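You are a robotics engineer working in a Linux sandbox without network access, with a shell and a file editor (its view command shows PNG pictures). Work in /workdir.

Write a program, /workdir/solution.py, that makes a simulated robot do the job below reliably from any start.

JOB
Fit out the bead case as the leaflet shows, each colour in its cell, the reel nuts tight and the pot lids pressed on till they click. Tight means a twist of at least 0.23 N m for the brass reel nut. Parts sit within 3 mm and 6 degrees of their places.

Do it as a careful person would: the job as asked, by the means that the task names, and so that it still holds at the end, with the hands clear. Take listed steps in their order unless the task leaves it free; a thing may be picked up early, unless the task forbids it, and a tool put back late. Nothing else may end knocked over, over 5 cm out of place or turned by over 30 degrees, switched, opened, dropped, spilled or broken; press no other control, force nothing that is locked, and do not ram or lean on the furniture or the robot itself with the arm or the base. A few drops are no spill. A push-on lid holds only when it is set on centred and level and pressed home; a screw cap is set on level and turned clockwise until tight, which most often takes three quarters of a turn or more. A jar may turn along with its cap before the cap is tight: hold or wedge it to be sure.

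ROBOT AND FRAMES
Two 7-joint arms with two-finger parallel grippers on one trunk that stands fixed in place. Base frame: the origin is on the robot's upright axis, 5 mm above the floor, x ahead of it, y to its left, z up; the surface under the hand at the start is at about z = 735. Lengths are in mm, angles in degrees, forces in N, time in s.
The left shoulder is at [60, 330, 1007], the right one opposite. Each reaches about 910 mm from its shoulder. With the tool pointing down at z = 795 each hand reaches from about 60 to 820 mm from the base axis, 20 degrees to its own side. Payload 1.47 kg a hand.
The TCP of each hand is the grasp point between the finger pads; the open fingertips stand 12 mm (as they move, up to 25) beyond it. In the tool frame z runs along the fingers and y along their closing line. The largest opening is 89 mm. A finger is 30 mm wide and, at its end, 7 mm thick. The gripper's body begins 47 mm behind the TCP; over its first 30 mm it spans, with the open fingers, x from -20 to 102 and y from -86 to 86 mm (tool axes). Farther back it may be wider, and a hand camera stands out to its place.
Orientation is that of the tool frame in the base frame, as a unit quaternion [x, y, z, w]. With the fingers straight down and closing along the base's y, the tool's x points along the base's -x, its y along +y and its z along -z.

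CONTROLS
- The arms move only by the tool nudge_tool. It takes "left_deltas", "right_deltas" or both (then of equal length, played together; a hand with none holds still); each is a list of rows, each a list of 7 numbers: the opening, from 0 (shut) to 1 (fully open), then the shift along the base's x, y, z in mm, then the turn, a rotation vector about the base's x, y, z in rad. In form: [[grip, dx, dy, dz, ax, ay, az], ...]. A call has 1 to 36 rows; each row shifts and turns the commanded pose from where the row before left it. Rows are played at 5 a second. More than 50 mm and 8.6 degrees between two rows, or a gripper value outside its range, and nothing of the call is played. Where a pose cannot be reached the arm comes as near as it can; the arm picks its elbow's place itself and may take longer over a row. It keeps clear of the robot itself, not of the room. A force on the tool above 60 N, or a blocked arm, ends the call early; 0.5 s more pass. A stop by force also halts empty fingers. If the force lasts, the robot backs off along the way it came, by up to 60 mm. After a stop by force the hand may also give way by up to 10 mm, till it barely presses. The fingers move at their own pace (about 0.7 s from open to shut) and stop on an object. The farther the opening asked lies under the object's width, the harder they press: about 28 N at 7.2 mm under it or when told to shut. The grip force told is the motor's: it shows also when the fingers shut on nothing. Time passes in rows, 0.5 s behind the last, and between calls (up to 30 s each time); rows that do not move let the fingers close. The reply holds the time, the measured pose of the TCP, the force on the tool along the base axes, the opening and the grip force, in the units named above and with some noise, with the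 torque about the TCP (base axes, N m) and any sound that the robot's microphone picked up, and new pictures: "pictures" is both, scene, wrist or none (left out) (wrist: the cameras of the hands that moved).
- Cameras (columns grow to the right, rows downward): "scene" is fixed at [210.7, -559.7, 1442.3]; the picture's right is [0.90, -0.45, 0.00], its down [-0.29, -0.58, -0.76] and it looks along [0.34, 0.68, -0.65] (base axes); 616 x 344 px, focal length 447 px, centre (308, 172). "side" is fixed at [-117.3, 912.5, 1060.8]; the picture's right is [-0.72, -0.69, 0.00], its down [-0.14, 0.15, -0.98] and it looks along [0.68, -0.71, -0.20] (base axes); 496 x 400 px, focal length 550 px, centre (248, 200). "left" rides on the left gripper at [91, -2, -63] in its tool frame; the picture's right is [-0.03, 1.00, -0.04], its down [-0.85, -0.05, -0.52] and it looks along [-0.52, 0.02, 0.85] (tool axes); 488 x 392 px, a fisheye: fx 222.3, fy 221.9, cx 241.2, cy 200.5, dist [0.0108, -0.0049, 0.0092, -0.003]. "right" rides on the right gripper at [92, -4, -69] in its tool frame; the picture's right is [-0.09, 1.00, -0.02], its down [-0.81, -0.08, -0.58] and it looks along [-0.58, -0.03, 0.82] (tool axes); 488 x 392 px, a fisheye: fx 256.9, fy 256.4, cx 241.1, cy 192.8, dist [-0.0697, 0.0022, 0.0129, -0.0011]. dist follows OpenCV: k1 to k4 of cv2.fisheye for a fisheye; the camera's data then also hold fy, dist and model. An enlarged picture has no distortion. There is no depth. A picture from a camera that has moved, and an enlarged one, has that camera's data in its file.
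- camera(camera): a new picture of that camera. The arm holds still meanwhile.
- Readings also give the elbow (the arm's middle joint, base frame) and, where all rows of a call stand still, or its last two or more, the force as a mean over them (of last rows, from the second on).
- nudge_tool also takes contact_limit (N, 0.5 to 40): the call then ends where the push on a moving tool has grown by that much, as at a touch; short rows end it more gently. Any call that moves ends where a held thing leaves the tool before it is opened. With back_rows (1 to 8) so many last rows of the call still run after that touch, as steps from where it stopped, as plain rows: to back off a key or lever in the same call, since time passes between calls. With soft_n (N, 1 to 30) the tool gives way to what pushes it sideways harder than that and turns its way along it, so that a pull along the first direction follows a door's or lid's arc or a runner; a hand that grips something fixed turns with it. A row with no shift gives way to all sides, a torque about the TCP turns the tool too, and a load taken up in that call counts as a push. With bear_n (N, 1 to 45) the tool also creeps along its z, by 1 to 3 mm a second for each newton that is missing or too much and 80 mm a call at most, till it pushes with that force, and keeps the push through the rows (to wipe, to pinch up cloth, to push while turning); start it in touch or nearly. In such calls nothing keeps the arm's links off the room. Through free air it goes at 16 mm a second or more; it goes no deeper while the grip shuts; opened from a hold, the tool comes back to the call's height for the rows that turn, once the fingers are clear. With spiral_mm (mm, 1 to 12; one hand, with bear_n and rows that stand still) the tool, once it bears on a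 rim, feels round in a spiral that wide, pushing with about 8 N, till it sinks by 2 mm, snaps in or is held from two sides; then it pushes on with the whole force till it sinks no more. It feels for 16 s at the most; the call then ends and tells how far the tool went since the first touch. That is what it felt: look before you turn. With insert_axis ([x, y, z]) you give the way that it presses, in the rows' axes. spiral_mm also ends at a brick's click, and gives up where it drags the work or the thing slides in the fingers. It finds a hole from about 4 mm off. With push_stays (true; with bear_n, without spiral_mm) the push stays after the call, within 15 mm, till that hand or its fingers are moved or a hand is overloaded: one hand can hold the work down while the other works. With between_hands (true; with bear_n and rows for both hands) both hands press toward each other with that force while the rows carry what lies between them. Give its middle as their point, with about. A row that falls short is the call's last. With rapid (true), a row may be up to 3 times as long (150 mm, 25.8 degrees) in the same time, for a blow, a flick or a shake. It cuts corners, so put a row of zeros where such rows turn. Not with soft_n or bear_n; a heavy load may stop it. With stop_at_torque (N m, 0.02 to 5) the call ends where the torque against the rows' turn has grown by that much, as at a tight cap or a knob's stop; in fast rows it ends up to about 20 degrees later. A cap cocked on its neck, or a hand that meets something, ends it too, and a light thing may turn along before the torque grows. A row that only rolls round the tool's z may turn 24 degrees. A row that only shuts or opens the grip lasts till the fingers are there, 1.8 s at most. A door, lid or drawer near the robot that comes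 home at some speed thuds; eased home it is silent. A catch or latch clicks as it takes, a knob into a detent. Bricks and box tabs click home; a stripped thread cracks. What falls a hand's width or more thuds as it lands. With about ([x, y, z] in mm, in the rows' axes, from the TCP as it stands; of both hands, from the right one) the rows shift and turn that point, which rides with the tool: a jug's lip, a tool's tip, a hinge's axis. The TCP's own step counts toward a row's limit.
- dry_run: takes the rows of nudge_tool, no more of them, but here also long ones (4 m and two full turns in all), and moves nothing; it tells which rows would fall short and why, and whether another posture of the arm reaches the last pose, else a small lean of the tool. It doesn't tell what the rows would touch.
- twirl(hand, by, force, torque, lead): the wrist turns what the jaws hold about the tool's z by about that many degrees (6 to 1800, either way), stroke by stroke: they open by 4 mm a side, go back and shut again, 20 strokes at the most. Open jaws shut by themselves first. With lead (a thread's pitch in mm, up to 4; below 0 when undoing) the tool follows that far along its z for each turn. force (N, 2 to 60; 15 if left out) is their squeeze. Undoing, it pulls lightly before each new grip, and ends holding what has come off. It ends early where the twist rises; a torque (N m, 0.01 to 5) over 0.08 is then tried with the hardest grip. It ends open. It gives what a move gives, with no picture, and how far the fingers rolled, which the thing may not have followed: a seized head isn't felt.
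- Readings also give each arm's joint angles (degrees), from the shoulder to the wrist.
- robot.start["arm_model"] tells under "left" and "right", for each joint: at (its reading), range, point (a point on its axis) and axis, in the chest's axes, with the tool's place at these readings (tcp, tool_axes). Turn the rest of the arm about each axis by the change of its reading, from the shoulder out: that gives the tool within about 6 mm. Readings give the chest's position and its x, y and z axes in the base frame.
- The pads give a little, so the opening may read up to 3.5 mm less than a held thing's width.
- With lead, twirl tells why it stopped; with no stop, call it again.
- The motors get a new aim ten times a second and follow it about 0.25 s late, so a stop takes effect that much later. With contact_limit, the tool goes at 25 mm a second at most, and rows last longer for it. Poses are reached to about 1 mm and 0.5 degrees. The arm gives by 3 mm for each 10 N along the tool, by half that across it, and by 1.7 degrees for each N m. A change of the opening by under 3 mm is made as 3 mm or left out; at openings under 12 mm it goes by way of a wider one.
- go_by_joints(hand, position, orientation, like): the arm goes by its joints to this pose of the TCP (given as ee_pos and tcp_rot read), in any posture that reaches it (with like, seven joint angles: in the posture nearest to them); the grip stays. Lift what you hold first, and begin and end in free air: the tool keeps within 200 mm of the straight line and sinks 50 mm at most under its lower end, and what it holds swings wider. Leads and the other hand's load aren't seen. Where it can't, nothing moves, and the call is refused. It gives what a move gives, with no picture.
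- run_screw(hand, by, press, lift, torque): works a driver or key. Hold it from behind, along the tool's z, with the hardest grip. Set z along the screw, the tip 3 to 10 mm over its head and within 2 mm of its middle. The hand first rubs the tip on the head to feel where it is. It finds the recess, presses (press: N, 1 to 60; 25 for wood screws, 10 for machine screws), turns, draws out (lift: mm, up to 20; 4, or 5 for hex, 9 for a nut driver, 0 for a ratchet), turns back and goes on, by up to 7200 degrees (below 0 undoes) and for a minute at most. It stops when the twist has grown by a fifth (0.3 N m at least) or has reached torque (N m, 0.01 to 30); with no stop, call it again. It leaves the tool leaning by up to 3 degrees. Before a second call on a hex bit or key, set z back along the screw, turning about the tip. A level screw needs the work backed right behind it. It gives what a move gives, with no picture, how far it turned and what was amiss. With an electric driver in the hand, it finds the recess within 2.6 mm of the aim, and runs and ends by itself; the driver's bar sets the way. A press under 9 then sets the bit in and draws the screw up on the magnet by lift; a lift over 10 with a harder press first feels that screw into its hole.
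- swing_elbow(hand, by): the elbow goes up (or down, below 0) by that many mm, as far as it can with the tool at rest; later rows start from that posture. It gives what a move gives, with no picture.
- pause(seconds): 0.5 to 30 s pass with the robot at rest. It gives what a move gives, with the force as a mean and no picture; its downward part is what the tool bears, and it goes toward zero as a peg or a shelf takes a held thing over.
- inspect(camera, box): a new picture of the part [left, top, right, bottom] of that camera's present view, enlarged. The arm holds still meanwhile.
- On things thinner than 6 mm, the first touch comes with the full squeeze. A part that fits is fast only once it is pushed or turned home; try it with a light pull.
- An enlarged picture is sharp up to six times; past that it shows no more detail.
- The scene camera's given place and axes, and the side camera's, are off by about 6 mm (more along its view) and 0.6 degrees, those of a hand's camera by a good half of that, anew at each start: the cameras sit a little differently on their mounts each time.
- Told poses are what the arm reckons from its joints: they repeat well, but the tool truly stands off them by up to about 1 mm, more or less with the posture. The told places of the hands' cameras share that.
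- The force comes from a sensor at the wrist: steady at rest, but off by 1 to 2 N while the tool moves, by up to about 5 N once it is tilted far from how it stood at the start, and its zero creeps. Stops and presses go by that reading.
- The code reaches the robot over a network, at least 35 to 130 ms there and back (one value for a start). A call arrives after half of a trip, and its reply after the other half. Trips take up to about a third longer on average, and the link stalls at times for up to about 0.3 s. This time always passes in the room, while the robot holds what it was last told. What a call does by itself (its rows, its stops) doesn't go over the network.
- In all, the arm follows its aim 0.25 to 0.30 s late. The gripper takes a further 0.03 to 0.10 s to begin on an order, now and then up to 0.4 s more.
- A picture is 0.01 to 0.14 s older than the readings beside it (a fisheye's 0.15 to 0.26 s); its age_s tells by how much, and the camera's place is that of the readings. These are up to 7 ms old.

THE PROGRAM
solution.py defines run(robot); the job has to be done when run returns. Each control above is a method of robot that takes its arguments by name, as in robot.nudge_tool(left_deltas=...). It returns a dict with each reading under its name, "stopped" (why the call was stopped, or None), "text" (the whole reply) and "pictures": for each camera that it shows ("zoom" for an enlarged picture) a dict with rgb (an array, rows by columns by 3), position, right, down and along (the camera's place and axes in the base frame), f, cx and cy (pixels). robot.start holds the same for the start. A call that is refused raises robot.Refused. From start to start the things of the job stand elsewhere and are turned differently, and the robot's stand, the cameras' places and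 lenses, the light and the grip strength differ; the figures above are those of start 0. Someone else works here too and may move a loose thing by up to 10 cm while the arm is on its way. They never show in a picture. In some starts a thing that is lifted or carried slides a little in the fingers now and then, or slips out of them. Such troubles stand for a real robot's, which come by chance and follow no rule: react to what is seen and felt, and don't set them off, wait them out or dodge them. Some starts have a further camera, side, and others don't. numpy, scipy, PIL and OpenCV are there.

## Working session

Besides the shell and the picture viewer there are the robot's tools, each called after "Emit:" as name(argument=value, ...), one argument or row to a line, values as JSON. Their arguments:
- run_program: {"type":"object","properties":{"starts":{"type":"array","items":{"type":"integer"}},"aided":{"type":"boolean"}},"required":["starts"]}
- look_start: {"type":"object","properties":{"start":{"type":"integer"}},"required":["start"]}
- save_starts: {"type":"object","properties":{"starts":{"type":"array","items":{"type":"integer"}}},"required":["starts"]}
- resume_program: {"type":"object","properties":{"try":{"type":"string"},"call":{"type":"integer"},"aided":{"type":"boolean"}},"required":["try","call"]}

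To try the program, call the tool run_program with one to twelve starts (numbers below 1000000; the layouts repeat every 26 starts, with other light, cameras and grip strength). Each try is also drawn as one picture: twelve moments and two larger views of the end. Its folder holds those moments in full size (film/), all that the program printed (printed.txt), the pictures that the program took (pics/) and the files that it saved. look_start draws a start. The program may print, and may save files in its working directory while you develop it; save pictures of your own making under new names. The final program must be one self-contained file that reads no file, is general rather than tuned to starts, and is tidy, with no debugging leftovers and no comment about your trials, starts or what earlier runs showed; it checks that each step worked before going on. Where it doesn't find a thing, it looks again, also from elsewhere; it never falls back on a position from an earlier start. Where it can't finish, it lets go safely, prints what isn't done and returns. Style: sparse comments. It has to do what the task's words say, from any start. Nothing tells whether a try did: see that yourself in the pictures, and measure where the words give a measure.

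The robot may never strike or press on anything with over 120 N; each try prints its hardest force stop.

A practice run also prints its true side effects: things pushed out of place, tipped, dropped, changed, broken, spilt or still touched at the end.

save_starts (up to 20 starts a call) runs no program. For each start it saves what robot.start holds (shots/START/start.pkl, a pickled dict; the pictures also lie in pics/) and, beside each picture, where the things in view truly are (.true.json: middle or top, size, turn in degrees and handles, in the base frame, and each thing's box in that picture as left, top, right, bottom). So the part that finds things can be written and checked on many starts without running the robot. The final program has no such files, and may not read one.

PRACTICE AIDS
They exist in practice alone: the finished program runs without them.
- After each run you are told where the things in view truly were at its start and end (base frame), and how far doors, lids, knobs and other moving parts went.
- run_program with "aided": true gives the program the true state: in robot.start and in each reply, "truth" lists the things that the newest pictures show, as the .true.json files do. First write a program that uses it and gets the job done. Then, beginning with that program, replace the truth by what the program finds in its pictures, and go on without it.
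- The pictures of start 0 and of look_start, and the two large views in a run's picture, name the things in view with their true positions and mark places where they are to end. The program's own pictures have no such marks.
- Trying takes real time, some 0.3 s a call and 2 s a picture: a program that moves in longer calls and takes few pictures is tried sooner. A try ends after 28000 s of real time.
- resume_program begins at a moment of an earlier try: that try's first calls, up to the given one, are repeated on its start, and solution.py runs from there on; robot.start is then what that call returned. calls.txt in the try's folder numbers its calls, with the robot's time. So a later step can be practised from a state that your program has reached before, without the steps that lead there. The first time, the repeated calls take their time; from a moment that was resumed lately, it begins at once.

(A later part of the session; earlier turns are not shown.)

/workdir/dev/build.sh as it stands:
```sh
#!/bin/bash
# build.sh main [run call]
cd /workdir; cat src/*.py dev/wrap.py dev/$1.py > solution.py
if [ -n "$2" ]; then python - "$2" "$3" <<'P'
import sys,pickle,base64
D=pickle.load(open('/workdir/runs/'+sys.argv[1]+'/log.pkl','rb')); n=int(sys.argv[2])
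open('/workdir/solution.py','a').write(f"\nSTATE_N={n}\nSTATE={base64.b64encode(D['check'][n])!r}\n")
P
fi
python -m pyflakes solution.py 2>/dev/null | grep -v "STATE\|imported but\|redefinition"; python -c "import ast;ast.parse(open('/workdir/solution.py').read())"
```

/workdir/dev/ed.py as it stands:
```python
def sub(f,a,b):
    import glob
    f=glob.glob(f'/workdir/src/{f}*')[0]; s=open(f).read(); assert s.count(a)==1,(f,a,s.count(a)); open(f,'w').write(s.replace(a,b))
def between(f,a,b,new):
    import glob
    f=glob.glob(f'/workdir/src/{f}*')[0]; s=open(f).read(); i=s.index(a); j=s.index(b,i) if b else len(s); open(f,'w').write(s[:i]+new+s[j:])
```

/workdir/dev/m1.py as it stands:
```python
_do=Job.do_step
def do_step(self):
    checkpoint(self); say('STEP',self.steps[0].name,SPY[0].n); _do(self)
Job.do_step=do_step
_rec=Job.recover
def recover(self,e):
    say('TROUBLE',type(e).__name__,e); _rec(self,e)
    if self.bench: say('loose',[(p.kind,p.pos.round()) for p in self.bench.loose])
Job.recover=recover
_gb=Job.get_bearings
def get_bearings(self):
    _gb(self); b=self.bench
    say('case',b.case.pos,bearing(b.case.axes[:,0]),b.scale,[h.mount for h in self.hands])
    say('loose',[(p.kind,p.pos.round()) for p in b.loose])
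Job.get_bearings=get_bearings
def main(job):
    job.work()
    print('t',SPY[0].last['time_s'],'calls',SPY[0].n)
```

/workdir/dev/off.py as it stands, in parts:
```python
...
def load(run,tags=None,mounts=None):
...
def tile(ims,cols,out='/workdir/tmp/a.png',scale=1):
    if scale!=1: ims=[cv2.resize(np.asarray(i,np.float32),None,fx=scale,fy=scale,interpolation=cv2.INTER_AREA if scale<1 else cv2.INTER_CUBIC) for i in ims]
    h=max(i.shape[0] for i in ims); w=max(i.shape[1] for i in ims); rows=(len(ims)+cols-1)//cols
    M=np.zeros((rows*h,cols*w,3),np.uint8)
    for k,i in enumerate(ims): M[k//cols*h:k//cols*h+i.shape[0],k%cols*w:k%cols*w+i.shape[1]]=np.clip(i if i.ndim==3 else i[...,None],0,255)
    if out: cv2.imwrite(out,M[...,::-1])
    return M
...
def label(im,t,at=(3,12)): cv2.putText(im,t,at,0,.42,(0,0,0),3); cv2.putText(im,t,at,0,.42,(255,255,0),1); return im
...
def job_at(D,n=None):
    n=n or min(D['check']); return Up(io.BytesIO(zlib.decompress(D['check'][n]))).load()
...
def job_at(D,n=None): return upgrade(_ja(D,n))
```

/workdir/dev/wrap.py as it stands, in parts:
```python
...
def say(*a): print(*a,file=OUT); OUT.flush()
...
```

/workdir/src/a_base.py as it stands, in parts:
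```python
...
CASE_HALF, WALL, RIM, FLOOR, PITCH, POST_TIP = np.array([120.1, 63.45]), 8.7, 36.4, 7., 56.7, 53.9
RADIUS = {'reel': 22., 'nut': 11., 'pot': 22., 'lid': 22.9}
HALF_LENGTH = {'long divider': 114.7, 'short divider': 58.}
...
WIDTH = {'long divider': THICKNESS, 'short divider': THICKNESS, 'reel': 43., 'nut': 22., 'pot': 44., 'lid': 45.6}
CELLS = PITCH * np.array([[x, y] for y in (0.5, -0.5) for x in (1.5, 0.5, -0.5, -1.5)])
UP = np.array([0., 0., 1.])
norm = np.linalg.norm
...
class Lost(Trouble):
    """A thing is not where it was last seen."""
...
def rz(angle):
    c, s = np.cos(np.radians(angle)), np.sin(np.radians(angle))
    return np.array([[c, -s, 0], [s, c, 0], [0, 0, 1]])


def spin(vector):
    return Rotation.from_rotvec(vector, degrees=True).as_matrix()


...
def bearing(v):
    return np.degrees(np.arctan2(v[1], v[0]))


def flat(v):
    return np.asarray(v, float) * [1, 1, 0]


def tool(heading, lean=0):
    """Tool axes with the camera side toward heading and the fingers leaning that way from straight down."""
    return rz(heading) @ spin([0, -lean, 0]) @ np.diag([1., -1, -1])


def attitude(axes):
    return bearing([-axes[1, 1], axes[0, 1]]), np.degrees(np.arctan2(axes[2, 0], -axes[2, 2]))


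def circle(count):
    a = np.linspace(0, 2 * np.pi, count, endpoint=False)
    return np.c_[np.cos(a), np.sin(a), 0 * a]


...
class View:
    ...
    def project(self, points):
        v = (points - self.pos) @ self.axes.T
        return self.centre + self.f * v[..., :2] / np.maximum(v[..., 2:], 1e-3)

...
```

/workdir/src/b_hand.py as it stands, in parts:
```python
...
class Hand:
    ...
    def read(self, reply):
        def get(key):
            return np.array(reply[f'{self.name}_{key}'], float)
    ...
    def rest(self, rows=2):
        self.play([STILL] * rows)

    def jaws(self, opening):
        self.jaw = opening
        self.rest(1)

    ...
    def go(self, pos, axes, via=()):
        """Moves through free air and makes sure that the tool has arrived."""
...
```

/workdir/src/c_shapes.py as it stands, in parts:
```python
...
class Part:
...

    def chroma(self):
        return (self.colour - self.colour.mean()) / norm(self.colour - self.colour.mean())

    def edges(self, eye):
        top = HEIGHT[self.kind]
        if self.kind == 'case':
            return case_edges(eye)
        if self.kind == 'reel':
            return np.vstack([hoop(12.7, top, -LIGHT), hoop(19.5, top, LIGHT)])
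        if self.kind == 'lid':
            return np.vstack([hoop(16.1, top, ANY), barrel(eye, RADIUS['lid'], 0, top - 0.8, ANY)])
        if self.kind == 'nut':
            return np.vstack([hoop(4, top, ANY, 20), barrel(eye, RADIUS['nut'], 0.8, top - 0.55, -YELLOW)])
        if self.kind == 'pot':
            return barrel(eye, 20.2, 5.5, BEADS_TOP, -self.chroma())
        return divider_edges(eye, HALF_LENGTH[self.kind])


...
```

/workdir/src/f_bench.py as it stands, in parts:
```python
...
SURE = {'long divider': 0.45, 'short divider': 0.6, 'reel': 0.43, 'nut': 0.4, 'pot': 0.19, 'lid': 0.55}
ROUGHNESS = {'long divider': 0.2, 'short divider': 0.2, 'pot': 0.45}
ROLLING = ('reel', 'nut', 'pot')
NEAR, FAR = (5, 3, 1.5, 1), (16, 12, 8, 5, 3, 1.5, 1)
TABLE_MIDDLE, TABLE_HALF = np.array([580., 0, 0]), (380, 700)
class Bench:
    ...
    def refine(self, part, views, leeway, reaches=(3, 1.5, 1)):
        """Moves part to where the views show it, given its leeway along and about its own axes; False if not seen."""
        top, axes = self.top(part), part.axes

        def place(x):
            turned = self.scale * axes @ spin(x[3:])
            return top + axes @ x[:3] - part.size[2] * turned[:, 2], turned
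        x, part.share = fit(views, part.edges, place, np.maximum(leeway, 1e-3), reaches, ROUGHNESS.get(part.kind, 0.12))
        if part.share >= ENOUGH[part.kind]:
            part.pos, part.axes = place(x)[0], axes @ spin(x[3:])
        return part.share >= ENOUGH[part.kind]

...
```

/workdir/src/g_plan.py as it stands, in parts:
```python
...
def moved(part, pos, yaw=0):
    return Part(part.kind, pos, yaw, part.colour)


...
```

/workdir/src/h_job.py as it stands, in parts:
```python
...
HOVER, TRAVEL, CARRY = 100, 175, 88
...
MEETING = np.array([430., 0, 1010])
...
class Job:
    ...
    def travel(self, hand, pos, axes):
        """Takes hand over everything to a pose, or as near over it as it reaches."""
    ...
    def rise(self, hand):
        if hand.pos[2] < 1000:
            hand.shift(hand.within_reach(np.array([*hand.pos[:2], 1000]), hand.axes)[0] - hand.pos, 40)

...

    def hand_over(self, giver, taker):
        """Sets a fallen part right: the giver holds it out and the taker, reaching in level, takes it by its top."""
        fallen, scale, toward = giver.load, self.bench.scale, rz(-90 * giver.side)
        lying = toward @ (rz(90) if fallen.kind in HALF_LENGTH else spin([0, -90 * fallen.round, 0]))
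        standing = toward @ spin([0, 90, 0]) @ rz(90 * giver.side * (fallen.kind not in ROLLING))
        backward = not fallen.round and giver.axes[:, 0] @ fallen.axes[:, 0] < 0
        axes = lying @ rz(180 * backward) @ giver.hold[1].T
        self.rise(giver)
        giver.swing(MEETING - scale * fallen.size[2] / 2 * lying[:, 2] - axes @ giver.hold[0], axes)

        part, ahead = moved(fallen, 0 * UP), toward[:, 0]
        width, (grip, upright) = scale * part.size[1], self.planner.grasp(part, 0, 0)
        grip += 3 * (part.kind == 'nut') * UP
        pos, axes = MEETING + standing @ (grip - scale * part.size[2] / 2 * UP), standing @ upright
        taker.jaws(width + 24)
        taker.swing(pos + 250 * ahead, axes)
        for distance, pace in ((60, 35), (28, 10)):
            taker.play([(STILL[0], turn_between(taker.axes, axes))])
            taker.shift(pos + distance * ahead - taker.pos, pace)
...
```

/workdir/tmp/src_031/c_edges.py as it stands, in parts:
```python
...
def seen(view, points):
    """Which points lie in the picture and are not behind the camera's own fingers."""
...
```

```bash
cd /workdir; cat > tmp/e.py <<'E'
exec(open('/workdir/dev/ed.py').read())
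between('h_',"    def hand_over(","        part, ahead = moved(",'''    def hold_out(self, giver):
        """Holds a fallen part with its top toward the other hand; gives level axes whose x points that way."""
        fallen, toward = giver.load, rz(-90 * giver.side)
        lying = rz(90) if fallen.kind in HALF_LENGTH else spin([0, -90 * fallen.round, 0])
        backward = not fallen.round and giver.axes[:, 0] @ fallen.axes[:, 0] < 0
        axes = lying @ rz(180 * backward) @ giver.hold[1].T
        twist = giver.twist(MEETING, attitude(toward @ axes)[0])
        toward = rz(np.clip(twist, -115, 115) - twist) @ toward
        pos = MEETING - toward @ (self.bench.scale * fallen.size[2] / 2 * lying[:, 2] + axes @ giver.hold[0])
        self.rise(giver)
        giver.go(pos, toward @ axes)
        return toward

    def hand_over(self, giver, taker):
        """Sets a fallen part right: the taker reaches in level, takes it by its top and turns it upright."""
        fallen, scale, toward = giver.load, self.bench.scale, self.hold_out(giver)
        standing = toward @ spin([0, 90, 0]) @ rz(90 * giver.side * (fallen.kind not in ROLLING))
''')
sub('f_',"ROUGHNESS = {'long divider': 0.2, 'short divider': 0.2, 'pot': 0.45}\nROLLING = ('reel', 'nut', 'pot')\n","")
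sub('f_',"ROUGHNESS.get(part.kind, 0.12)","part.roughness()")
sub('a_',"CELLS = PITCH","ROLLING = ('reel', 'nut', 'pot')\nCELLS = PITCH")
sub('c_s',"    def chroma(self):","""    def roughness(self):
        return 0.45 if self.kind == 'pot' else 0.2 if self.kind in HALF_LENGTH else 0.12

    def chroma(self):""")
sub('c_s',"""    def edges(self, eye):
        along, across, half_up""","""    def roughness(self):
        return 0.45 if self.kind in ROLLING else 0.2

    def edges(self, eye):
        along, across, half_up""")
E
python tmp/e.py; cp dev/m1.py dev/m6.py; cat >> dev/m6.py <<'E'
_lu=Job.line_up; RNG=[None]
def line_up(self,hand,step):
    RNG[0]=RNG[0] or np.random.default_rng(int(abs(self.robot.start['left_ee_pos'][0]*10))); r=RNG[0]
    if not getattr(step,'dropped',0):
        step.dropped=1
        if r.random()<{'long divider':.5,'short divider':.3,'reel':.3,'nut':.4,'pot':.2,'lid':.25}[step.kind]:
            goal=self.planner.goal(hand.load,step); way=flat(goal.pos-hand.pos); d=min(r.uniform(0,140),norm(way))
            p=hand.pos+d*way/norm(way); p[2]=self.bench.level+CARRY-hand.axes[2]@hand.hold[0]
            ax=hand.axes
            if step.kind in RADIUS: ax=tool(bearing(p-hand.shoulder)+r.uniform(-30,30),r.uniform(0,{'lid':50,'nut':50}.get(step.kind,25)))
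            self.travel(hand,p,ax); say('DROP',step.kind,hand.pos,attitude(ax),SPY[0].n)
            hand.load=None; hand.jaws(hand.opening+8); hand.rest(6); raise Lost('test drop of the '+step.kind)
    return _lu(self,hand,step)
Job.line_up=line_up
E
dev/build.sh m6
```

```text
(no output)
```

Emit:
run_program(
  starts=[78,79,81,83,85,87,88,89],
  aided=true,
)

```text
start 78: the program ran to its end; ended at 1946 s after 1390 calls; force stops 0; side effects: none; picture: runs/033_start78/film.png
truly, at the start (base frame, mm): oak bead case middle [513.0, 104.0, 762.0], turned 93.0 degrees; long divider middle [662.0, 92.0, 755.0], turned -56.0 degrees; short divider middle [644.0, -83.0, 755.0], turned -160.0 degrees; short divider middle [658.0, -121.0, 755.0], turned -160.0 degrees; short divider middle [672.0, -160.0, 755.0], turned -160.0 degrees; orange bead pot middle [438.0, 343.0, 762.0], turned -26.0 degrees; green bead pot middle [520.0, -80.0, 762.0], turned 6.0 degrees; yellow bead pot middle [409.0, 526.0, 762.0], turned 175.0 degrees; blue bead pot middle [537.0, 514.0, 762.0], turned -178.0 degrees; purple bead pot middle [706.0, 487.0, 762.0], turned -169.0 degrees; red bead pot middle [655.0, 261.0, 762.0], turned -27.0 degrees; pink cord reel middle [438.0, -78.0, 752.0], turned 13.0 degrees; teal cord reel middle [585.0, 356.0, 752.0], turned -131.0 degrees; white pot lid middle [652.0, 389.0, 741.0], turned 96.0 degrees; white pot lid middle [338.0, 338.0, 741.0], turned -37.0 degrees; white pot lid middle [516.0, 432.0, 741.0], turned 85.0 degrees
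truly, at the end (base frame, mm): oak bead case middle [514.0, 105.0, 762.0], turned 95.0 degrees; long divider middle [514.0, 105.0, 757.0], turned -85.0 degrees; short divider middle [519.0, 49.0, 757.0], turned -175.0 degrees; short divider middle [514.0, 105.0, 757.0], turned -175.0 degrees; short divider middle [509.0, 161.0, 757.0], turned -175.0 degrees; orange bead pot middle [493.0, 17.0, 769.0], turned -80.0 degrees; green bead pot middle [488.0, 76.0, 769.0], turned -4.0 degrees; yellow bead pot middle [482.0, 131.0, 769.0], turned 89.0 degrees; blue bead pot middle [550.0, 23.0, 769.0], turned 127.0 degrees; purple bead pot middle [543.0, 81.0, 769.0], turned -13.0 degrees; red bead pot middle [538.0, 137.0, 769.0], turned -45.0 degrees; pink cord reel middle [534.0, 191.0, 759.0], turned 48.0 degrees; teal cord reel middle [478.0, 187.0, 759.0], turned -142.0 degrees; white pot lid middle [538.0, 137.0, 793.0], turned -5.0 degrees; white pot lid middle [543.0, 81.0, 793.0], turned -78.0 degrees; white pot lid middle [550.0, 23.0, 793.0], turned 120.0 degrees
Setback: test drop of the short divider
Setback: test drop of the nut
Setback: test drop of the pot
Setback: test drop of the pot
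The bead case is fitted out.
t 1945.6 calls 1390

start 79: the program ran to its end; ended at 2002 s after 1363 calls; force stops 0; side effects: none; picture: runs/033_start79/film.png
truly, at the start (base frame, mm): oak bead case middle [568.0, 141.0, 769.0], turned -61.0 degrees; long divider middle [720.0, 82.0, 757.0], turned -83.0 degrees; short divider middle [753.0, -89.0, 762.0], turned -151.0 degrees; short divider middle [772.0, -123.0, 762.0], turned -151.0 degrees; short divider middle [791.0, -158.0, 762.0], turned -151.0 degrees; blue bead pot middle [351.0, 475.0, 769.0], turned -70.0 degrees; orange bead pot middle [567.0, 393.0, 769.0], turned -130.0 degrees; yellow bead pot middle [529.0, -189.0, 769.0], turned 21.0 degrees; purple bead pot middle [496.0, 275.0, 769.0], turned 77.0 degrees; red bead pot middle [416.0, 241.0, 769.0], turned 94.0 degrees; green bead pot middle [664.0, -264.0, 769.0], turned -49.0 degrees; teal cord reel middle [653.0, 496.0, 759.0], turned 158.0 degrees; pink cord reel middle [405.0, 153.0, 759.0], turned -152.0 degrees; white pot lid middle [408.0, 334.0, 748.0], turned 122.0 degrees; white pot lid middle [682.0, 302.0, 748.0], turned -133.0 degrees; white pot lid middle [478.0, 473.0, 748.0], turned -66.0 degrees
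truly, at the end (base frame, mm): oak bead case middle [567.0, 137.0, 769.0], turned -62.0 degrees; long divider middle [567.0, 137.0, 764.0], turned -62.0 degrees; short divider middle [541.0, 185.0, 764.0], turned -152.0 degrees; short divider middle [567.0, 137.0, 764.0], turned -152.0 degrees; short divider middle [593.0, 89.0, 764.0], turned -152.0 degrees; blue bead pot middle [552.0, 223.0, 775.0], turned -148.0 degrees; orange bead pot middle [579.0, 174.0, 775.0], turned 124.0 degrees; yellow bead pot middle [604.0, 127.0, 775.0], turned 19.0 degrees; purple bead pot middle [504.0, 196.0, 775.0], turned 120.0 degrees; red bead pot middle [529.0, 148.0, 775.0], turned 91.0 degrees; green bead pot middle [555.0, 99.0, 775.0], turned 23.0 degrees; teal cord reel middle [582.0, 51.0, 766.0], turned 112.0 degrees; pink cord reel middle [630.0, 78.0, 766.0], turned -152.0 degrees; white pot lid middle [552.0, 223.0, 799.0], turned 59.0 degrees; white pot lid middle [579.0, 174.0, 799.0], turned -120.0 degrees; white pot lid middle [529.0, 148.0, 799.0], turned -97.0 degrees
Setback: test drop of the short divider
Setback: the nut has slipped out of the fingers
Setback: test drop of the nut
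Setback: test drop of the pot
The bead case is fitted out.
t 2001.6 calls 1363

start 81: the program ran to its end; ended at 564 s after 314 calls; force stops 0; side effects: none; picture: runs/033_start81/film.png
truly, at the start (base frame, mm): oak bead case middle [527.0, -192.0, 760.0], turned -118.0 degrees; long divider middle [666.0, -218.0, 748.0], turned -105.0 degrees; short divider middle [605.0, -393.0, 753.0], turned 157.0 degrees; short divider middle [588.0, -432.0, 753.0], turned 157.0 degrees; short divider middle [572.0, -471.0, 753.0], turned 157.0 degrees; purple bead pot middle [702.0, 192.0, 760.0], turned 3.0 degrees; green bead pot middle [733.0, -26.0, 760.0], turned 135.0 degrees; yellow bead pot middle [528.0, -549.0, 760.0], turned -104.0 degrees; orange bead pot middle [632.0, 94.0, 760.0], turned 57.0 degrees; red bead pot middle [382.0, -454.0, 760.0], turned -133.0 degrees; blue bead pot middle [709.0, 60.0, 760.0], turned -139.0 degrees; teal cord reel middle [500.0, 106.0, 750.0], turned 41.0 degrees; pink cord reel middle [489.0, 6.0, 750.0], turned -77.0 degrees; white pot lid middle [595.0, 195.0, 738.0], turned -126.0 degrees; white pot lid middle [367.0, -157.0, 738.0], turned 86.0 degrees; white pot lid middle [431.0, 247.0, 738.0], turned 34.0 degrees
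truly, at the end (base frame, mm): oak bead case middle [527.0, -192.0, 760.0], turned -118.0 degrees; long divider middle [553.0, -169.0, 772.0], turned -103.0 degrees; short divider middle [605.0, -393.0, 753.0], turned 157.0 degrees; short divider middle [588.0, -432.0, 753.0], turned 157.0 degrees; short divider middle [572.0, -471.0, 753.0], turned 157.0 degrees; purple bead pot middle [702.0, 192.0, 760.0], turned 3.0 degrees; green bead pot middle [733.0, -26.0, 760.0], turned 135.0 degrees; yellow bead pot middle [528.0, -549.0, 760.0], turned -104.0 degrees; orange bead pot middle [632.0, 94.0, 760.0], turned 57.0 degrees; red bead pot middle [382.0, -454.0, 760.0], turned -133.0 degrees; blue bead pot middle [709.0, 60.0, 760.0], turned -139.0 degrees; teal cord reel middle [500.0, 106.0, 750.0], turned 41.0 degrees; pink cord reel middle [489.0, 6.0, 750.0], turned -77.0 degrees; white pot lid middle [595.0, 195.0, 738.0], turned -126.0 degrees; white pot lid middle [367.0, -157.0, 738.0], turned 86.0 degrees; white pot lid middle [431.0, 247.0, 738.0], turned 34.0 degrees
Setback: test drop of the long divider
Setback: no long divider for this place is to be seen
Setback: no long divider for this place is to be seen
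Setback: no long divider for this place is to be seen
Setback: no long divider for this place is to be seen
Setback: no long divider for this place is to be seen
Not done: long divider, short divider 1, short divider 2, short divider 3, reel in back cell 4, reel in front cell 4, nut in back cell 4, nut in front cell 4, pot in back cell 3, pot in back cell 2, pot in back cell 1, pot in front cell 3, pot in front cell 2, pot in front cell 1, lid in back cell 3, lid in back cell 2, lid in back cell 1, lid in front cell 3, lid in front cell 2, lid in front cell 1
t 564.1 calls 314

start 83: the program ran to its end; ended at 2519 s after 1700 calls; force stops 0; side effects: none; picture: runs/033_start83/film.png
truly, at the start (base frame, mm): oak bead case middle [600.0, -57.0, 770.0], turned -99.0 degrees; long divider middle [711.0, -81.0, 763.0], turned -93.0 degrees; short divider middle [682.0, -241.0, 763.0], turned 173.0 degrees; short divider middle [677.0, -281.0, 763.0], turned -7.0 degrees; short divider middle [672.0, -321.0, 763.0], turned 173.0 degrees; orange bead pot middle [469.0, -106.0, 770.0], turned -13.0 degrees; purple bead pot middle [526.0, 99.0, 770.0], turned 104.0 degrees; yellow bead pot middle [423.0, 207.0, 770.0], turned 37.0 degrees; red bead pot middle [609.0, 258.0, 770.0], turned 173.0 degrees; blue bead pot middle [503.0, 269.0, 770.0], turned -109.0 degrees; green bead pot middle [789.0, 3.0, 770.0], turned -170.0 degrees; pink cord reel middle [481.0, -391.0, 760.0], turned 18.0 degrees; teal cord reel middle [485.0, 44.0, 760.0], turned -173.0 degrees; white pot lid middle [667.0, 143.0, 749.0], turned 10.0 degrees; white pot lid middle [656.0, 218.0, 749.0], turned 76.0 degrees; white pot lid middle [493.0, 167.0, 749.0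], turned -44.0 degrees
truly, at the end (base frame, mm): oak bead case middle [599.0, -56.0, 770.0], turned -100.0 degrees; long divider middle [599.0, -56.0, 765.0], turned -100.0 degrees; short divider middle [609.0, -1.0, 765.0], turned 170.0 degrees; short divider middle [599.0, -56.0, 765.0], turned -10.0 degrees; short divider middle [590.0, -111.0, 765.0], turned 170.0 degrees; orange bead pot middle [641.0, 22.0, 776.0], turned 8.0 degrees; purple bead pot middle [630.0, -34.0, 776.0], turned 170.0 degrees; yellow bead pot middle [621.0, -88.0, 776.0], turned 28.0 degrees; red bead pot middle [585.0, 32.0, 776.0], turned 134.0 degrees; blue bead pot middle [576.0, -24.0, 776.0], turned -99.0 degrees; green bead pot middle [567.0, -79.0, 776.0], turned 179.0 degrees; pink cord reel middle [558.0, -133.0, 767.0], turned 55.0 degrees; teal cord reel middle [613.0, -143.0, 767.0], turned 159.0 degrees; white pot lid middle [567.0, -79.0, 800.0], turned 114.0 degrees; white pot lid middle [641.0, 22.0, 800.0], turned 38.0 degrees; white pot lid middle [630.0, -34.0, 800.0], turned -54.0 degrees
Setback: the pictures of the case do not agree
Setback: test drop of the short divider
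Setback: test drop of the pot
Setback: the pot has slipped out of the fingers
Setback: test drop of the lid
Setback: test drop of the lid
Setback: the lid has shifted in the fingers
Setback: test drop of the lid
Setback: no hand can get at the lid
Setback: no hand can get at the lid
Setback: no hand can get at the lid
Setback: no hand can get at the lid
Setback: no hand can get at the lid
Not done: lid in front cell 1
t 2518.6 calls 1700

start 85: the program ran to its end; ended at 2215 s after 1559 calls; force stops 0; side effects: none; picture: runs/033_start85/film.png
truly, at the start (base frame, mm): oak bead case middle [611.0, -85.0, 761.0], turned -104.0 degrees; long divider middle [754.0, -4.0, 753.0], turned -93.0 degrees; short divider middle [769.0, -169.0, 753.0], turned 173.0 degrees; short divider middle [764.0, -209.0, 753.0], turned 173.0 degrees; short divider middle [759.0, -249.0, 753.0], turned 173.0 degrees; red bead pot middle [626.0, 321.0, 760.0], turned -11.0 degrees; purple bead pot middle [717.0, -345.0, 760.0], turned 173.0 degrees; yellow bead pot middle [554.0, 211.0, 760.0], turned 64.0 degrees; orange bead pot middle [493.0, 154.0, 760.0], turned 140.0 degrees; green bead pot middle [784.0, 149.0, 760.0], turned -35.0 degrees; blue bead pot middle [819.0, 214.0, 760.0], turned -106.0 degrees; teal cord reel middle [476.0, -54.0, 751.0], turned -2.0 degrees; pink cord reel middle [725.0, 153.0, 751.0], turned 95.0 degrees; white pot lid middle [554.0, 311.0, 740.0], turned -118.0 degrees; white pot lid middle [467.0, 337.0, 740.0], turned 79.0 degrees; white pot lid middle [450.0, -272.0, 740.0], turned 125.0 degrees
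truly, at the end (base frame, mm): oak bead case middle [611.0, -87.0, 761.0], turned -104.0 degrees; long divider middle [611.0, -87.0, 755.0], turned -104.0 degrees; short divider middle [624.0, -32.0, 755.0], turned 166.0 degrees; short divider middle [611.0, -87.0, 755.0], turned 166.0 degrees; short divider middle [597.0, -141.0, 755.0], turned 166.0 degrees; red bead pot middle [658.0, -11.0, 767.0], turned -94.0 degrees; purple bead pot middle [644.0, -68.0, 767.0], turned -143.0 degrees; yellow bead pot middle [632.0, -120.0, 767.0], turned 80.0 degrees; orange bead pot middle [604.0, 1.0, 767.0], turned 95.0 degrees; green bead pot middle [591.0, -52.0, 767.0], turned -78.0 degrees; blue bead pot middle [577.0, -107.0, 767.0], turned -149.0 degrees; teal cord reel middle [563.0, -162.0, 757.0], turned -149.0 degrees; pink cord reel middle [618.0, -174.0, 757.0], turned 64.0 degrees; white pot lid middle [577.0, -107.0, 791.0], turned -177.0 degrees; white pot lid middle [591.0, -52.0, 791.0], turned 20.0 degrees; white pot lid middle [658.0, -11.0, 791.0], turned 142.0 degrees
Setback: test drop of the reel
Setback: it found no way there; nothing moved
Setback: test drop of the nut
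Setback: test drop of the pot
Setback: test drop of the lid
Setback: test drop of the lid
Setback: no lid for this place is to be seen
Setback: no lid for this place is to be seen
Setback: no lid for this place is to be seen
Setback: no lid for this place is to be seen
Setback: no lid for this place is to be seen
Setback: no lid for this place is to be seen
Not done: lid in front cell 1
t 2214.7 calls 1559

start 87: the program ran to its end; ended at 701 s after 384 calls; force stops 0; side effects: none; picture: runs/033_start87/film.png
truly, at the start (base frame, mm): oak bead case middle [523.0, -18.0, 771.0], turned -101.0 degrees; long divider middle [670.0, -46.0, 763.0], turned -80.0 degrees; short divider middle [623.0, -214.0, 763.0], turned -154.0 degrees; short divider middle [642.0, -254.0, 763.0], turned -154.0 degrees; short divider middle [662.0, -294.0, 763.0], turned -154.0 degrees; green bead pot middle [520.0, -264.0, 771.0], turned 80.0 degrees; red bead pot middle [484.0, 171.0, 771.0], turned -2.0 degrees; yellow bead pot middle [428.0, 54.0, 771.0], turned -171.0 degrees; purple bead pot middle [489.0, 295.0, 771.0], turned -5.0 degrees; orange bead pot middle [705.0, 395.0, 771.0], turned -126.0 degrees; blue bead pot middle [711.0, 174.0, 771.0], turned -105.0 degrees; teal cord reel middle [643.0, 252.0, 760.0], turned -29.0 degrees; pink cord reel middle [753.0, 303.0, 760.0], turned 19.0 degrees; white pot lid middle [463.0, -215.0, 748.0], turned 48.0 degrees; white pot lid middle [432.0, -305.0, 748.0], turned 20.0 degrees; white pot lid middle [383.0, 131.0, 748.0], turned 139.0 degrees
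truly, at the end (base frame, mm): oak bead case middle [523.0, -18.0, 771.0], turned -101.0 degrees; long divider middle [623.0, -36.0, 754.0], turned -94.0 degrees; short divider middle [623.0, -214.0, 763.0], turned -154.0 degrees; short divider middle [642.0, -254.0, 763.0], turned -154.0 degrees; short divider middle [662.0, -294.0, 763.0], turned -154.0 degrees; green bead pot middle [520.0, -264.0, 771.0], turned 80.0 degrees; red bead pot middle [484.0, 171.0, 771.0], turned -2.0 degrees; yellow bead pot middle [428.0, 54.0, 771.0], turned -171.0 degrees; purple bead pot middle [489.0, 295.0, 771.0], turned -5.0 degrees; orange bead pot middle [705.0, 395.0, 771.0], turned -126.0 degrees; blue bead pot middle [711.0, 174.0, 771.0], turned -105.0 degrees; teal cord reel middle [643.0, 252.0, 760.0], turned -29.0 degrees; pink cord reel middle [753.0, 303.0, 760.0], turned 19.0 degrees; white pot lid middle [463.0, -215.0, 748.0], turned 48.0 degrees; white pot lid middle [432.0, -305.0, 748.0], turned 20.0 degrees; white pot lid middle [383.0, 131.0, 748.0], turned 139.0 degrees
Setback: test drop of the long divider
Setback: the fingers missed the long divider
Setback: the fingers missed the long divider
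Setback: the fingers missed the long divider
Setback: no hand can get at the long divider
Setback: no hand can get at the long divider
Not done: long divider, short divider 1, short divider 2, short divider 3, reel in back cell 4, reel in front cell 4, nut in back cell 4, nut in front cell 4, pot in back cell 3, pot in back cell 2, pot in back cell 1, pot in front cell 3, pot in front cell 2, pot in front cell 1, lid in back cell 3, lid in back cell 2, lid in back cell 1, lid in front cell 3, lid in front cell 2, lid in front cell 1
t 701.4 calls 384

start 88: the program ran to its end; ended at 1001 s after 552 calls; force stops 0; side effects: none; picture: runs/033_start88/film.png
truly, at the start (base frame, mm): oak bead case middle [602.0, 157.0, 767.0], turned -96.0 degrees; long divider middle [727.0, 201.0, 759.0], turned -82.0 degrees; short divider middle [706.0, -35.0, 759.0], turned 152.0 degrees; short divider middle [687.0, -71.0, 759.0], turned 152.0 degrees; short divider middle [667.0, -107.0, 759.0], turned 152.0 degrees; green bead pot middle [478.0, 47.0, 766.0], turned -40.0 degrees; red bead pot middle [868.0, -91.0, 766.0], turned -138.0 degrees; yellow bead pot middle [549.0, 439.0, 766.0], turned -70.0 degrees; orange bead pot middle [806.0, 267.0, 766.0], turned -142.0 degrees; blue bead pot middle [587.0, 547.0, 766.0], turned -87.0 degrees; purple bead pot middle [742.0, 406.0, 766.0], turned 107.0 degrees; teal cord reel middle [450.0, 353.0, 756.0], turned 20.0 degrees; pink cord reel middle [537.0, 325.0, 756.0], turned -19.0 degrees; white pot lid middle [456.0, 232.0, 745.0], turned -27.0 degrees; white pot lid middle [724.0, 541.0, 745.0], turned -143.0 degrees; white pot lid middle [388.0, 424.0, 745.0], turned -100.0 degrees
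truly, at the end (base frame, mm): oak bead case middle [602.0, 157.0, 767.0], turned -96.0 degrees; long divider middle [602.0, 157.0, 761.0], turned -95.0 degrees; short divider middle [608.0, 213.0, 761.0], turned 174.0 degrees; short divider middle [602.0, 158.0, 761.0], turned 174.0 degrees; short divider middle [619.0, 19.0, 742.0], turned 177.0 degrees; green bead pot middle [478.0, 47.0, 766.0], turned -40.0 degrees; red bead pot middle [868.0, -91.0, 766.0], turned -138.0 degrees; yellow bead pot middle [549.0, 439.0, 766.0], turned -70.0 degrees; orange bead pot middle [806.0, 267.0, 766.0], turned -142.0 degrees; blue bead pot middle [587.0, 547.0, 766.0], turned -87.0 degrees; purple bead pot middle [742.0, 406.0, 766.0], turned 107.0 degrees; teal cord reel middle [450.0, 353.0, 756.0], turned 20.0 degrees; pink cord reel middle [537.0, 325.0, 756.0], turned -19.0 degrees; white pot lid middle [456.0, 232.0, 745.0], turned -27.0 degrees; white pot lid middle [724.0, 541.0, 745.0], turned -143.0 degrees; white pot lid middle [388.0, 424.0, 745.0], turned -100.0 degrees
Setback: test drop of the long divider
Setback: the long divider has shifted in the fingers
Setback: test drop of the short divider
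Setback: no hand can get at the short divider
Setback: no hand can get at the short divider
Setback: no hand can get at the short divider
Setback: no hand can get at the short divider
Setback: no hand can get at the short divider
Not done: short divider 3, reel in back cell 4, reel in front cell 4, nut in back cell 4, nut in front cell 4, pot in back cell 3, pot in back cell 2, pot in back cell 1, pot in front cell 3, pot in front cell 2, pot in front cell 1, lid in back cell 3, lid in back cell 2, lid in back cell 1, lid in front cell 3, lid in front cell 2, lid in front cell 1
t 1000.6 calls 552

start 89: the program ran to its end; ended at 2226 s after 1551 calls; force stops 0; side effects: none; picture: runs/033_start89/film.png
truly, at the start (base frame, mm): oak bead case middle [527.0, 81.0, 776.0], turned -99.0 degrees; long divider middle [683.0, 107.0, 769.0], turned -69.0 degrees; short divider middle [690.0, -71.0, 769.0], turned -173.0 degrees; short divider middle [695.0, -111.0, 769.0], turned -173.0 degrees; short divider middle [700.0, -151.0, 769.0], turned -173.0 degrees; green bead pot middle [625.0, 365.0, 776.0], turned -155.0 degrees; red bead pot middle [521.0, 329.0, 776.0], turned -162.0 degrees; yellow bead pot middle [724.0, -225.0, 776.0], turned -18.0 degrees; orange bead pot middle [477.0, 405.0, 776.0], turned 5.0 degrees; blue bead pot middle [661.0, 310.0, 776.0], turned -72.0 degrees; purple bead pot middle [502.0, -179.0, 776.0], turned 88.0 degrees; teal cord reel middle [342.0, 426.0, 766.0], turned -99.0 degrees; pink cord reel middle [402.0, 264.0, 766.0], turned -154.0 degrees; white pot lid middle [680.0, 499.0, 755.0], turned -14.0 degrees; white pot lid middle [393.0, 30.0, 755.0], turned -179.0 degrees; white pot lid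 middle [414.0, 360.0, 755.0], turned -108.0 degrees
truly, at the end (base frame, mm): oak bead case middle [526.0, 79.0, 776.0], turned -98.0 degrees; long divider middle [526.0, 79.0, 771.0], turned -98.0 degrees; short divider middle [534.0, 134.0, 771.0], turned 171.0 degrees; short divider middle [525.0, 79.0, 771.0], turned 172.0 degrees; short divider middle [517.0, 24.0, 771.0], turned -8.0 degrees; green bead pot middle [565.0, 158.0, 782.0], turned 167.0 degrees; red bead pot middle [557.0, 103.0, 782.0], turned 129.0 degrees; yellow bead pot middle [549.0, 47.0, 782.0], turned 18.0 degrees; orange bead pot middle [510.0, 165.0, 782.0], turned -64.0 degrees; blue bead pot middle [502.0, 111.0, 782.0], turned -95.0 degrees; purple bead pot middle [494.0, 56.0, 782.0], turned 169.0 degrees; teal cord reel middle [486.0, 1.0, 773.0], turned -137.0 degrees; pink cord reel middle [542.0, -8.0, 773.0], turned -80.0 degrees; white pot lid middle [510.0, 165.0, 806.0], turned -82.0 degrees; white pot lid middle [549.0, 47.0, 806.0], turned 172.0 degrees; white pot lid middle [565.0, 158.0, 806.0], turned -172.0 degrees
Setback: test drop of the short divider
Setback: test drop of the reel
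Setback: no reel for this place is to be seen
Setback: test drop of the nut
Setback: the pot is not where it was
Setback: test drop of the lid
Setback: test drop of the lid
The bead case is fitted out.
t 2226.0 calls 1551
```

```bash
cd /workdir; for s in 81 83 85 87 88; do echo "== $s"; grep -E "^DROP|fit study" runs/033_start$s/trace.txt | tail -4 | sed -E 's/ +/ /g' | cut -c1-170; done; grep "^DROP" runs/033_start8[35]/trace.txt | tail -9 | cut -c1-100; grep -c hold_out runs/033_*/trace.txt
cat > dev/at.py <<'E'
exec(open('/workdir/dev/off.py').read())
ims=[]
for a in sys.argv[1:]:
    run,x,y,r,*n=a.split(','); D,V=load(run); c=np.array([float(x),float(y),job_at(D).bench.level+15]); r=float(r)
    V=[v for v in V if not n or v.n<=int(n[0])][-30:]
    vs=sorted([v for v in V if seen(v,c+0.6*r*circle(8)).all()],key=lambda v:norm(v.pos-c))
    vs=[vs[0],next((v for v in vs if norm(v.pos-vs[0].pos)>100),vs[0])]
    for v in vs:
        p=v.project(c).astype(int); q=int(r*v.f/norm(v.pos-c))
        ims.append(label(cv2.resize(cv2.getRectSubPix(v.rgb,(2*q,2*q),tuple(map(float,p))),(300,300),interpolation=cv2.INTER_CUBIC),f'{run} {v.n}'))
tile(ims,4)
E
```

```text
== 81
DROP long divider [ 545.7 -199.8 860.2] (np.float64(75.61877477897045), np.float64(0.20136493271911443)) 93
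== 83
 fit study<seek lid [1553, 1555] share 0.67 d [0.54 0.09 0.01] [ 0. -0. 0.] at [ 865.41 -472.7 742.95]
 fit study<seek lid [1600, 1602] share 0.73 d [ 0.83 -0.25 -0.25] [ 0. -0. 0.] at [ 865.55 -472.62 743.3 ]
 fit study<seek lid [1647, 1649] share 0.69 d [0.35 0.33 0.28] [ 0. -0. 0.] at [ 865.66 -472.69 742.9 ]
 fit study<seek lid [1694, 1696] share 0.71 d [ 0.85 0.05 -0.88] [ 0. -0. -0.] at [ 865.6 -472.46 742.63]
== 85
DROP nut [607.3 85.5 850. ] (np.float64(-10.091225803936448), np.float64(20.376931529432227)) 538
DROP pot [635.9 224.8 880. ] (np.float64(-40.19330766689183), np.float64(8.311045223257894)) 806
DROP lid [ 501.5 -126.2 846.8] (np.float64(-2.9573231029037146), np.float64(11.139584117796852)) 993
DROP lid [ 525.7 -152. 847.8] (np.float64(-5.36765136438941), np.float64(14.07547345286526)) 1118
== 87
 fit study<seek long divider [331, 333] share 0.93 d [ 0.08 -0.91 0.62] [-3.18 -0.02 0.05] at [623.22 -35.31 752.59] ERR [-0.23 0.62 10.59]
 fit study<seek long divider [331, 333] share 0.91 d [ 0. -0. -0.] [ 0.05 -0. 0. ] at [623.21 -35.31 752.59] ERR [-0.24 0.62 10.59]
 fit study<seek long divider [378, 380] share 0.87 d [ 0.01 -0.68 0.43] [-0.79 0.09 0.02] at [623.28 -35.48 752.36] ERR [-0.16 0.45 10.36]
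 fit study<seek long divider [378, 380] share 0.89 d [ 0. -0.01 0.02] [-0.04 0.01 0. ] at [623.27 -35.48 752.37] ERR [-0.17 0.44 10.37]
== 88
 fit study<seek short divider [496, 498] share 0.80 d [-0.15 -0.17 -0.32] [-0.72 0.16 0.33] at [618.99 18.68 739.92] ERR [-0.01 -0.32 -0.08]
 fit study<seek short divider [496, 498] share 0.75 d [-0. 0.01 0.01] [ 0.22 0. -0.08] at [618.99 18.69 739.92] ERR [-0.01 -0.31 -0.08]
 fit study<seek short divider [546, 548] share 0.73 d [ 0.16 0.31 -0.3 ] [-1.32 -0.21 -0.08] at [618.91 18.75 740.01] ERR [-0.09 -0.25 0.01]
 fit study<seek short divider [546, 548] share 0.72 d [ 0.01 0. -0. ] [ 0.01 0. -0.09] at [618.92 18.75 740.01] ERR [-0.09 -0.25 0.01]
runs/033_start83/trace.txt:DROP pot [512.  238.8 889.2] (np.float64(8.03941183555782), np.float64(23
runs/033_start83/trace.txt:DROP lid [649.   50.3 857.4] (np.float64(-39.468944128770694), np.float64
runs/033_start83/trace.txt:DROP lid [652.5 161.8 855.7] (np.float64(-28.887309164757475), np.float64
runs/033_start83/trace.txt:DROP lid [ 731.8 -442.9  857.2] (np.float64(-10.759902505995441), np.floa
runs/033_start85/trace.txt:DROP reel [493.3 -76.4 868. ] (np.float64(4.137811315995496), np.float64(
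runs/033_start85/trace.txt:DROP nut [607.3  85.5 850. ] (np.float64(-10.091225803936448), np.float64
runs/033_start85/trace.txt:DROP pot [635.9 224.8 880. ] (np.float64(-40.19330766689183), np.float64(
runs/033_start85/trace.txt:DROP lid [ 501.5 -126.2  846.8] (np.float64(-2.9573231029037146), np.floa
runs/033_start85/trace.txt:DROP lid [ 525.7 -152.   847.8] (np.float64(-5.36765136438941), np.float6
runs/033_start78/trace.txt:2
runs/033_start79/trace.txt:2
runs/033_start81/trace.txt:0
runs/033_start83/trace.txt:4
runs/033_start85/trace.txt:2
runs/033_start87/trace.txt:0
runs/033_start88/trace.txt:2
runs/033_start89/trace.txt:6
```

```bash
cd /workdir; python dev/at.py 033_start81,553,-169,150 033_start83,865,-472,90 033_start85,560,-150,170 033_start87,623,-36,140 033_start88,619,19,100
```

```text
(no output)
```

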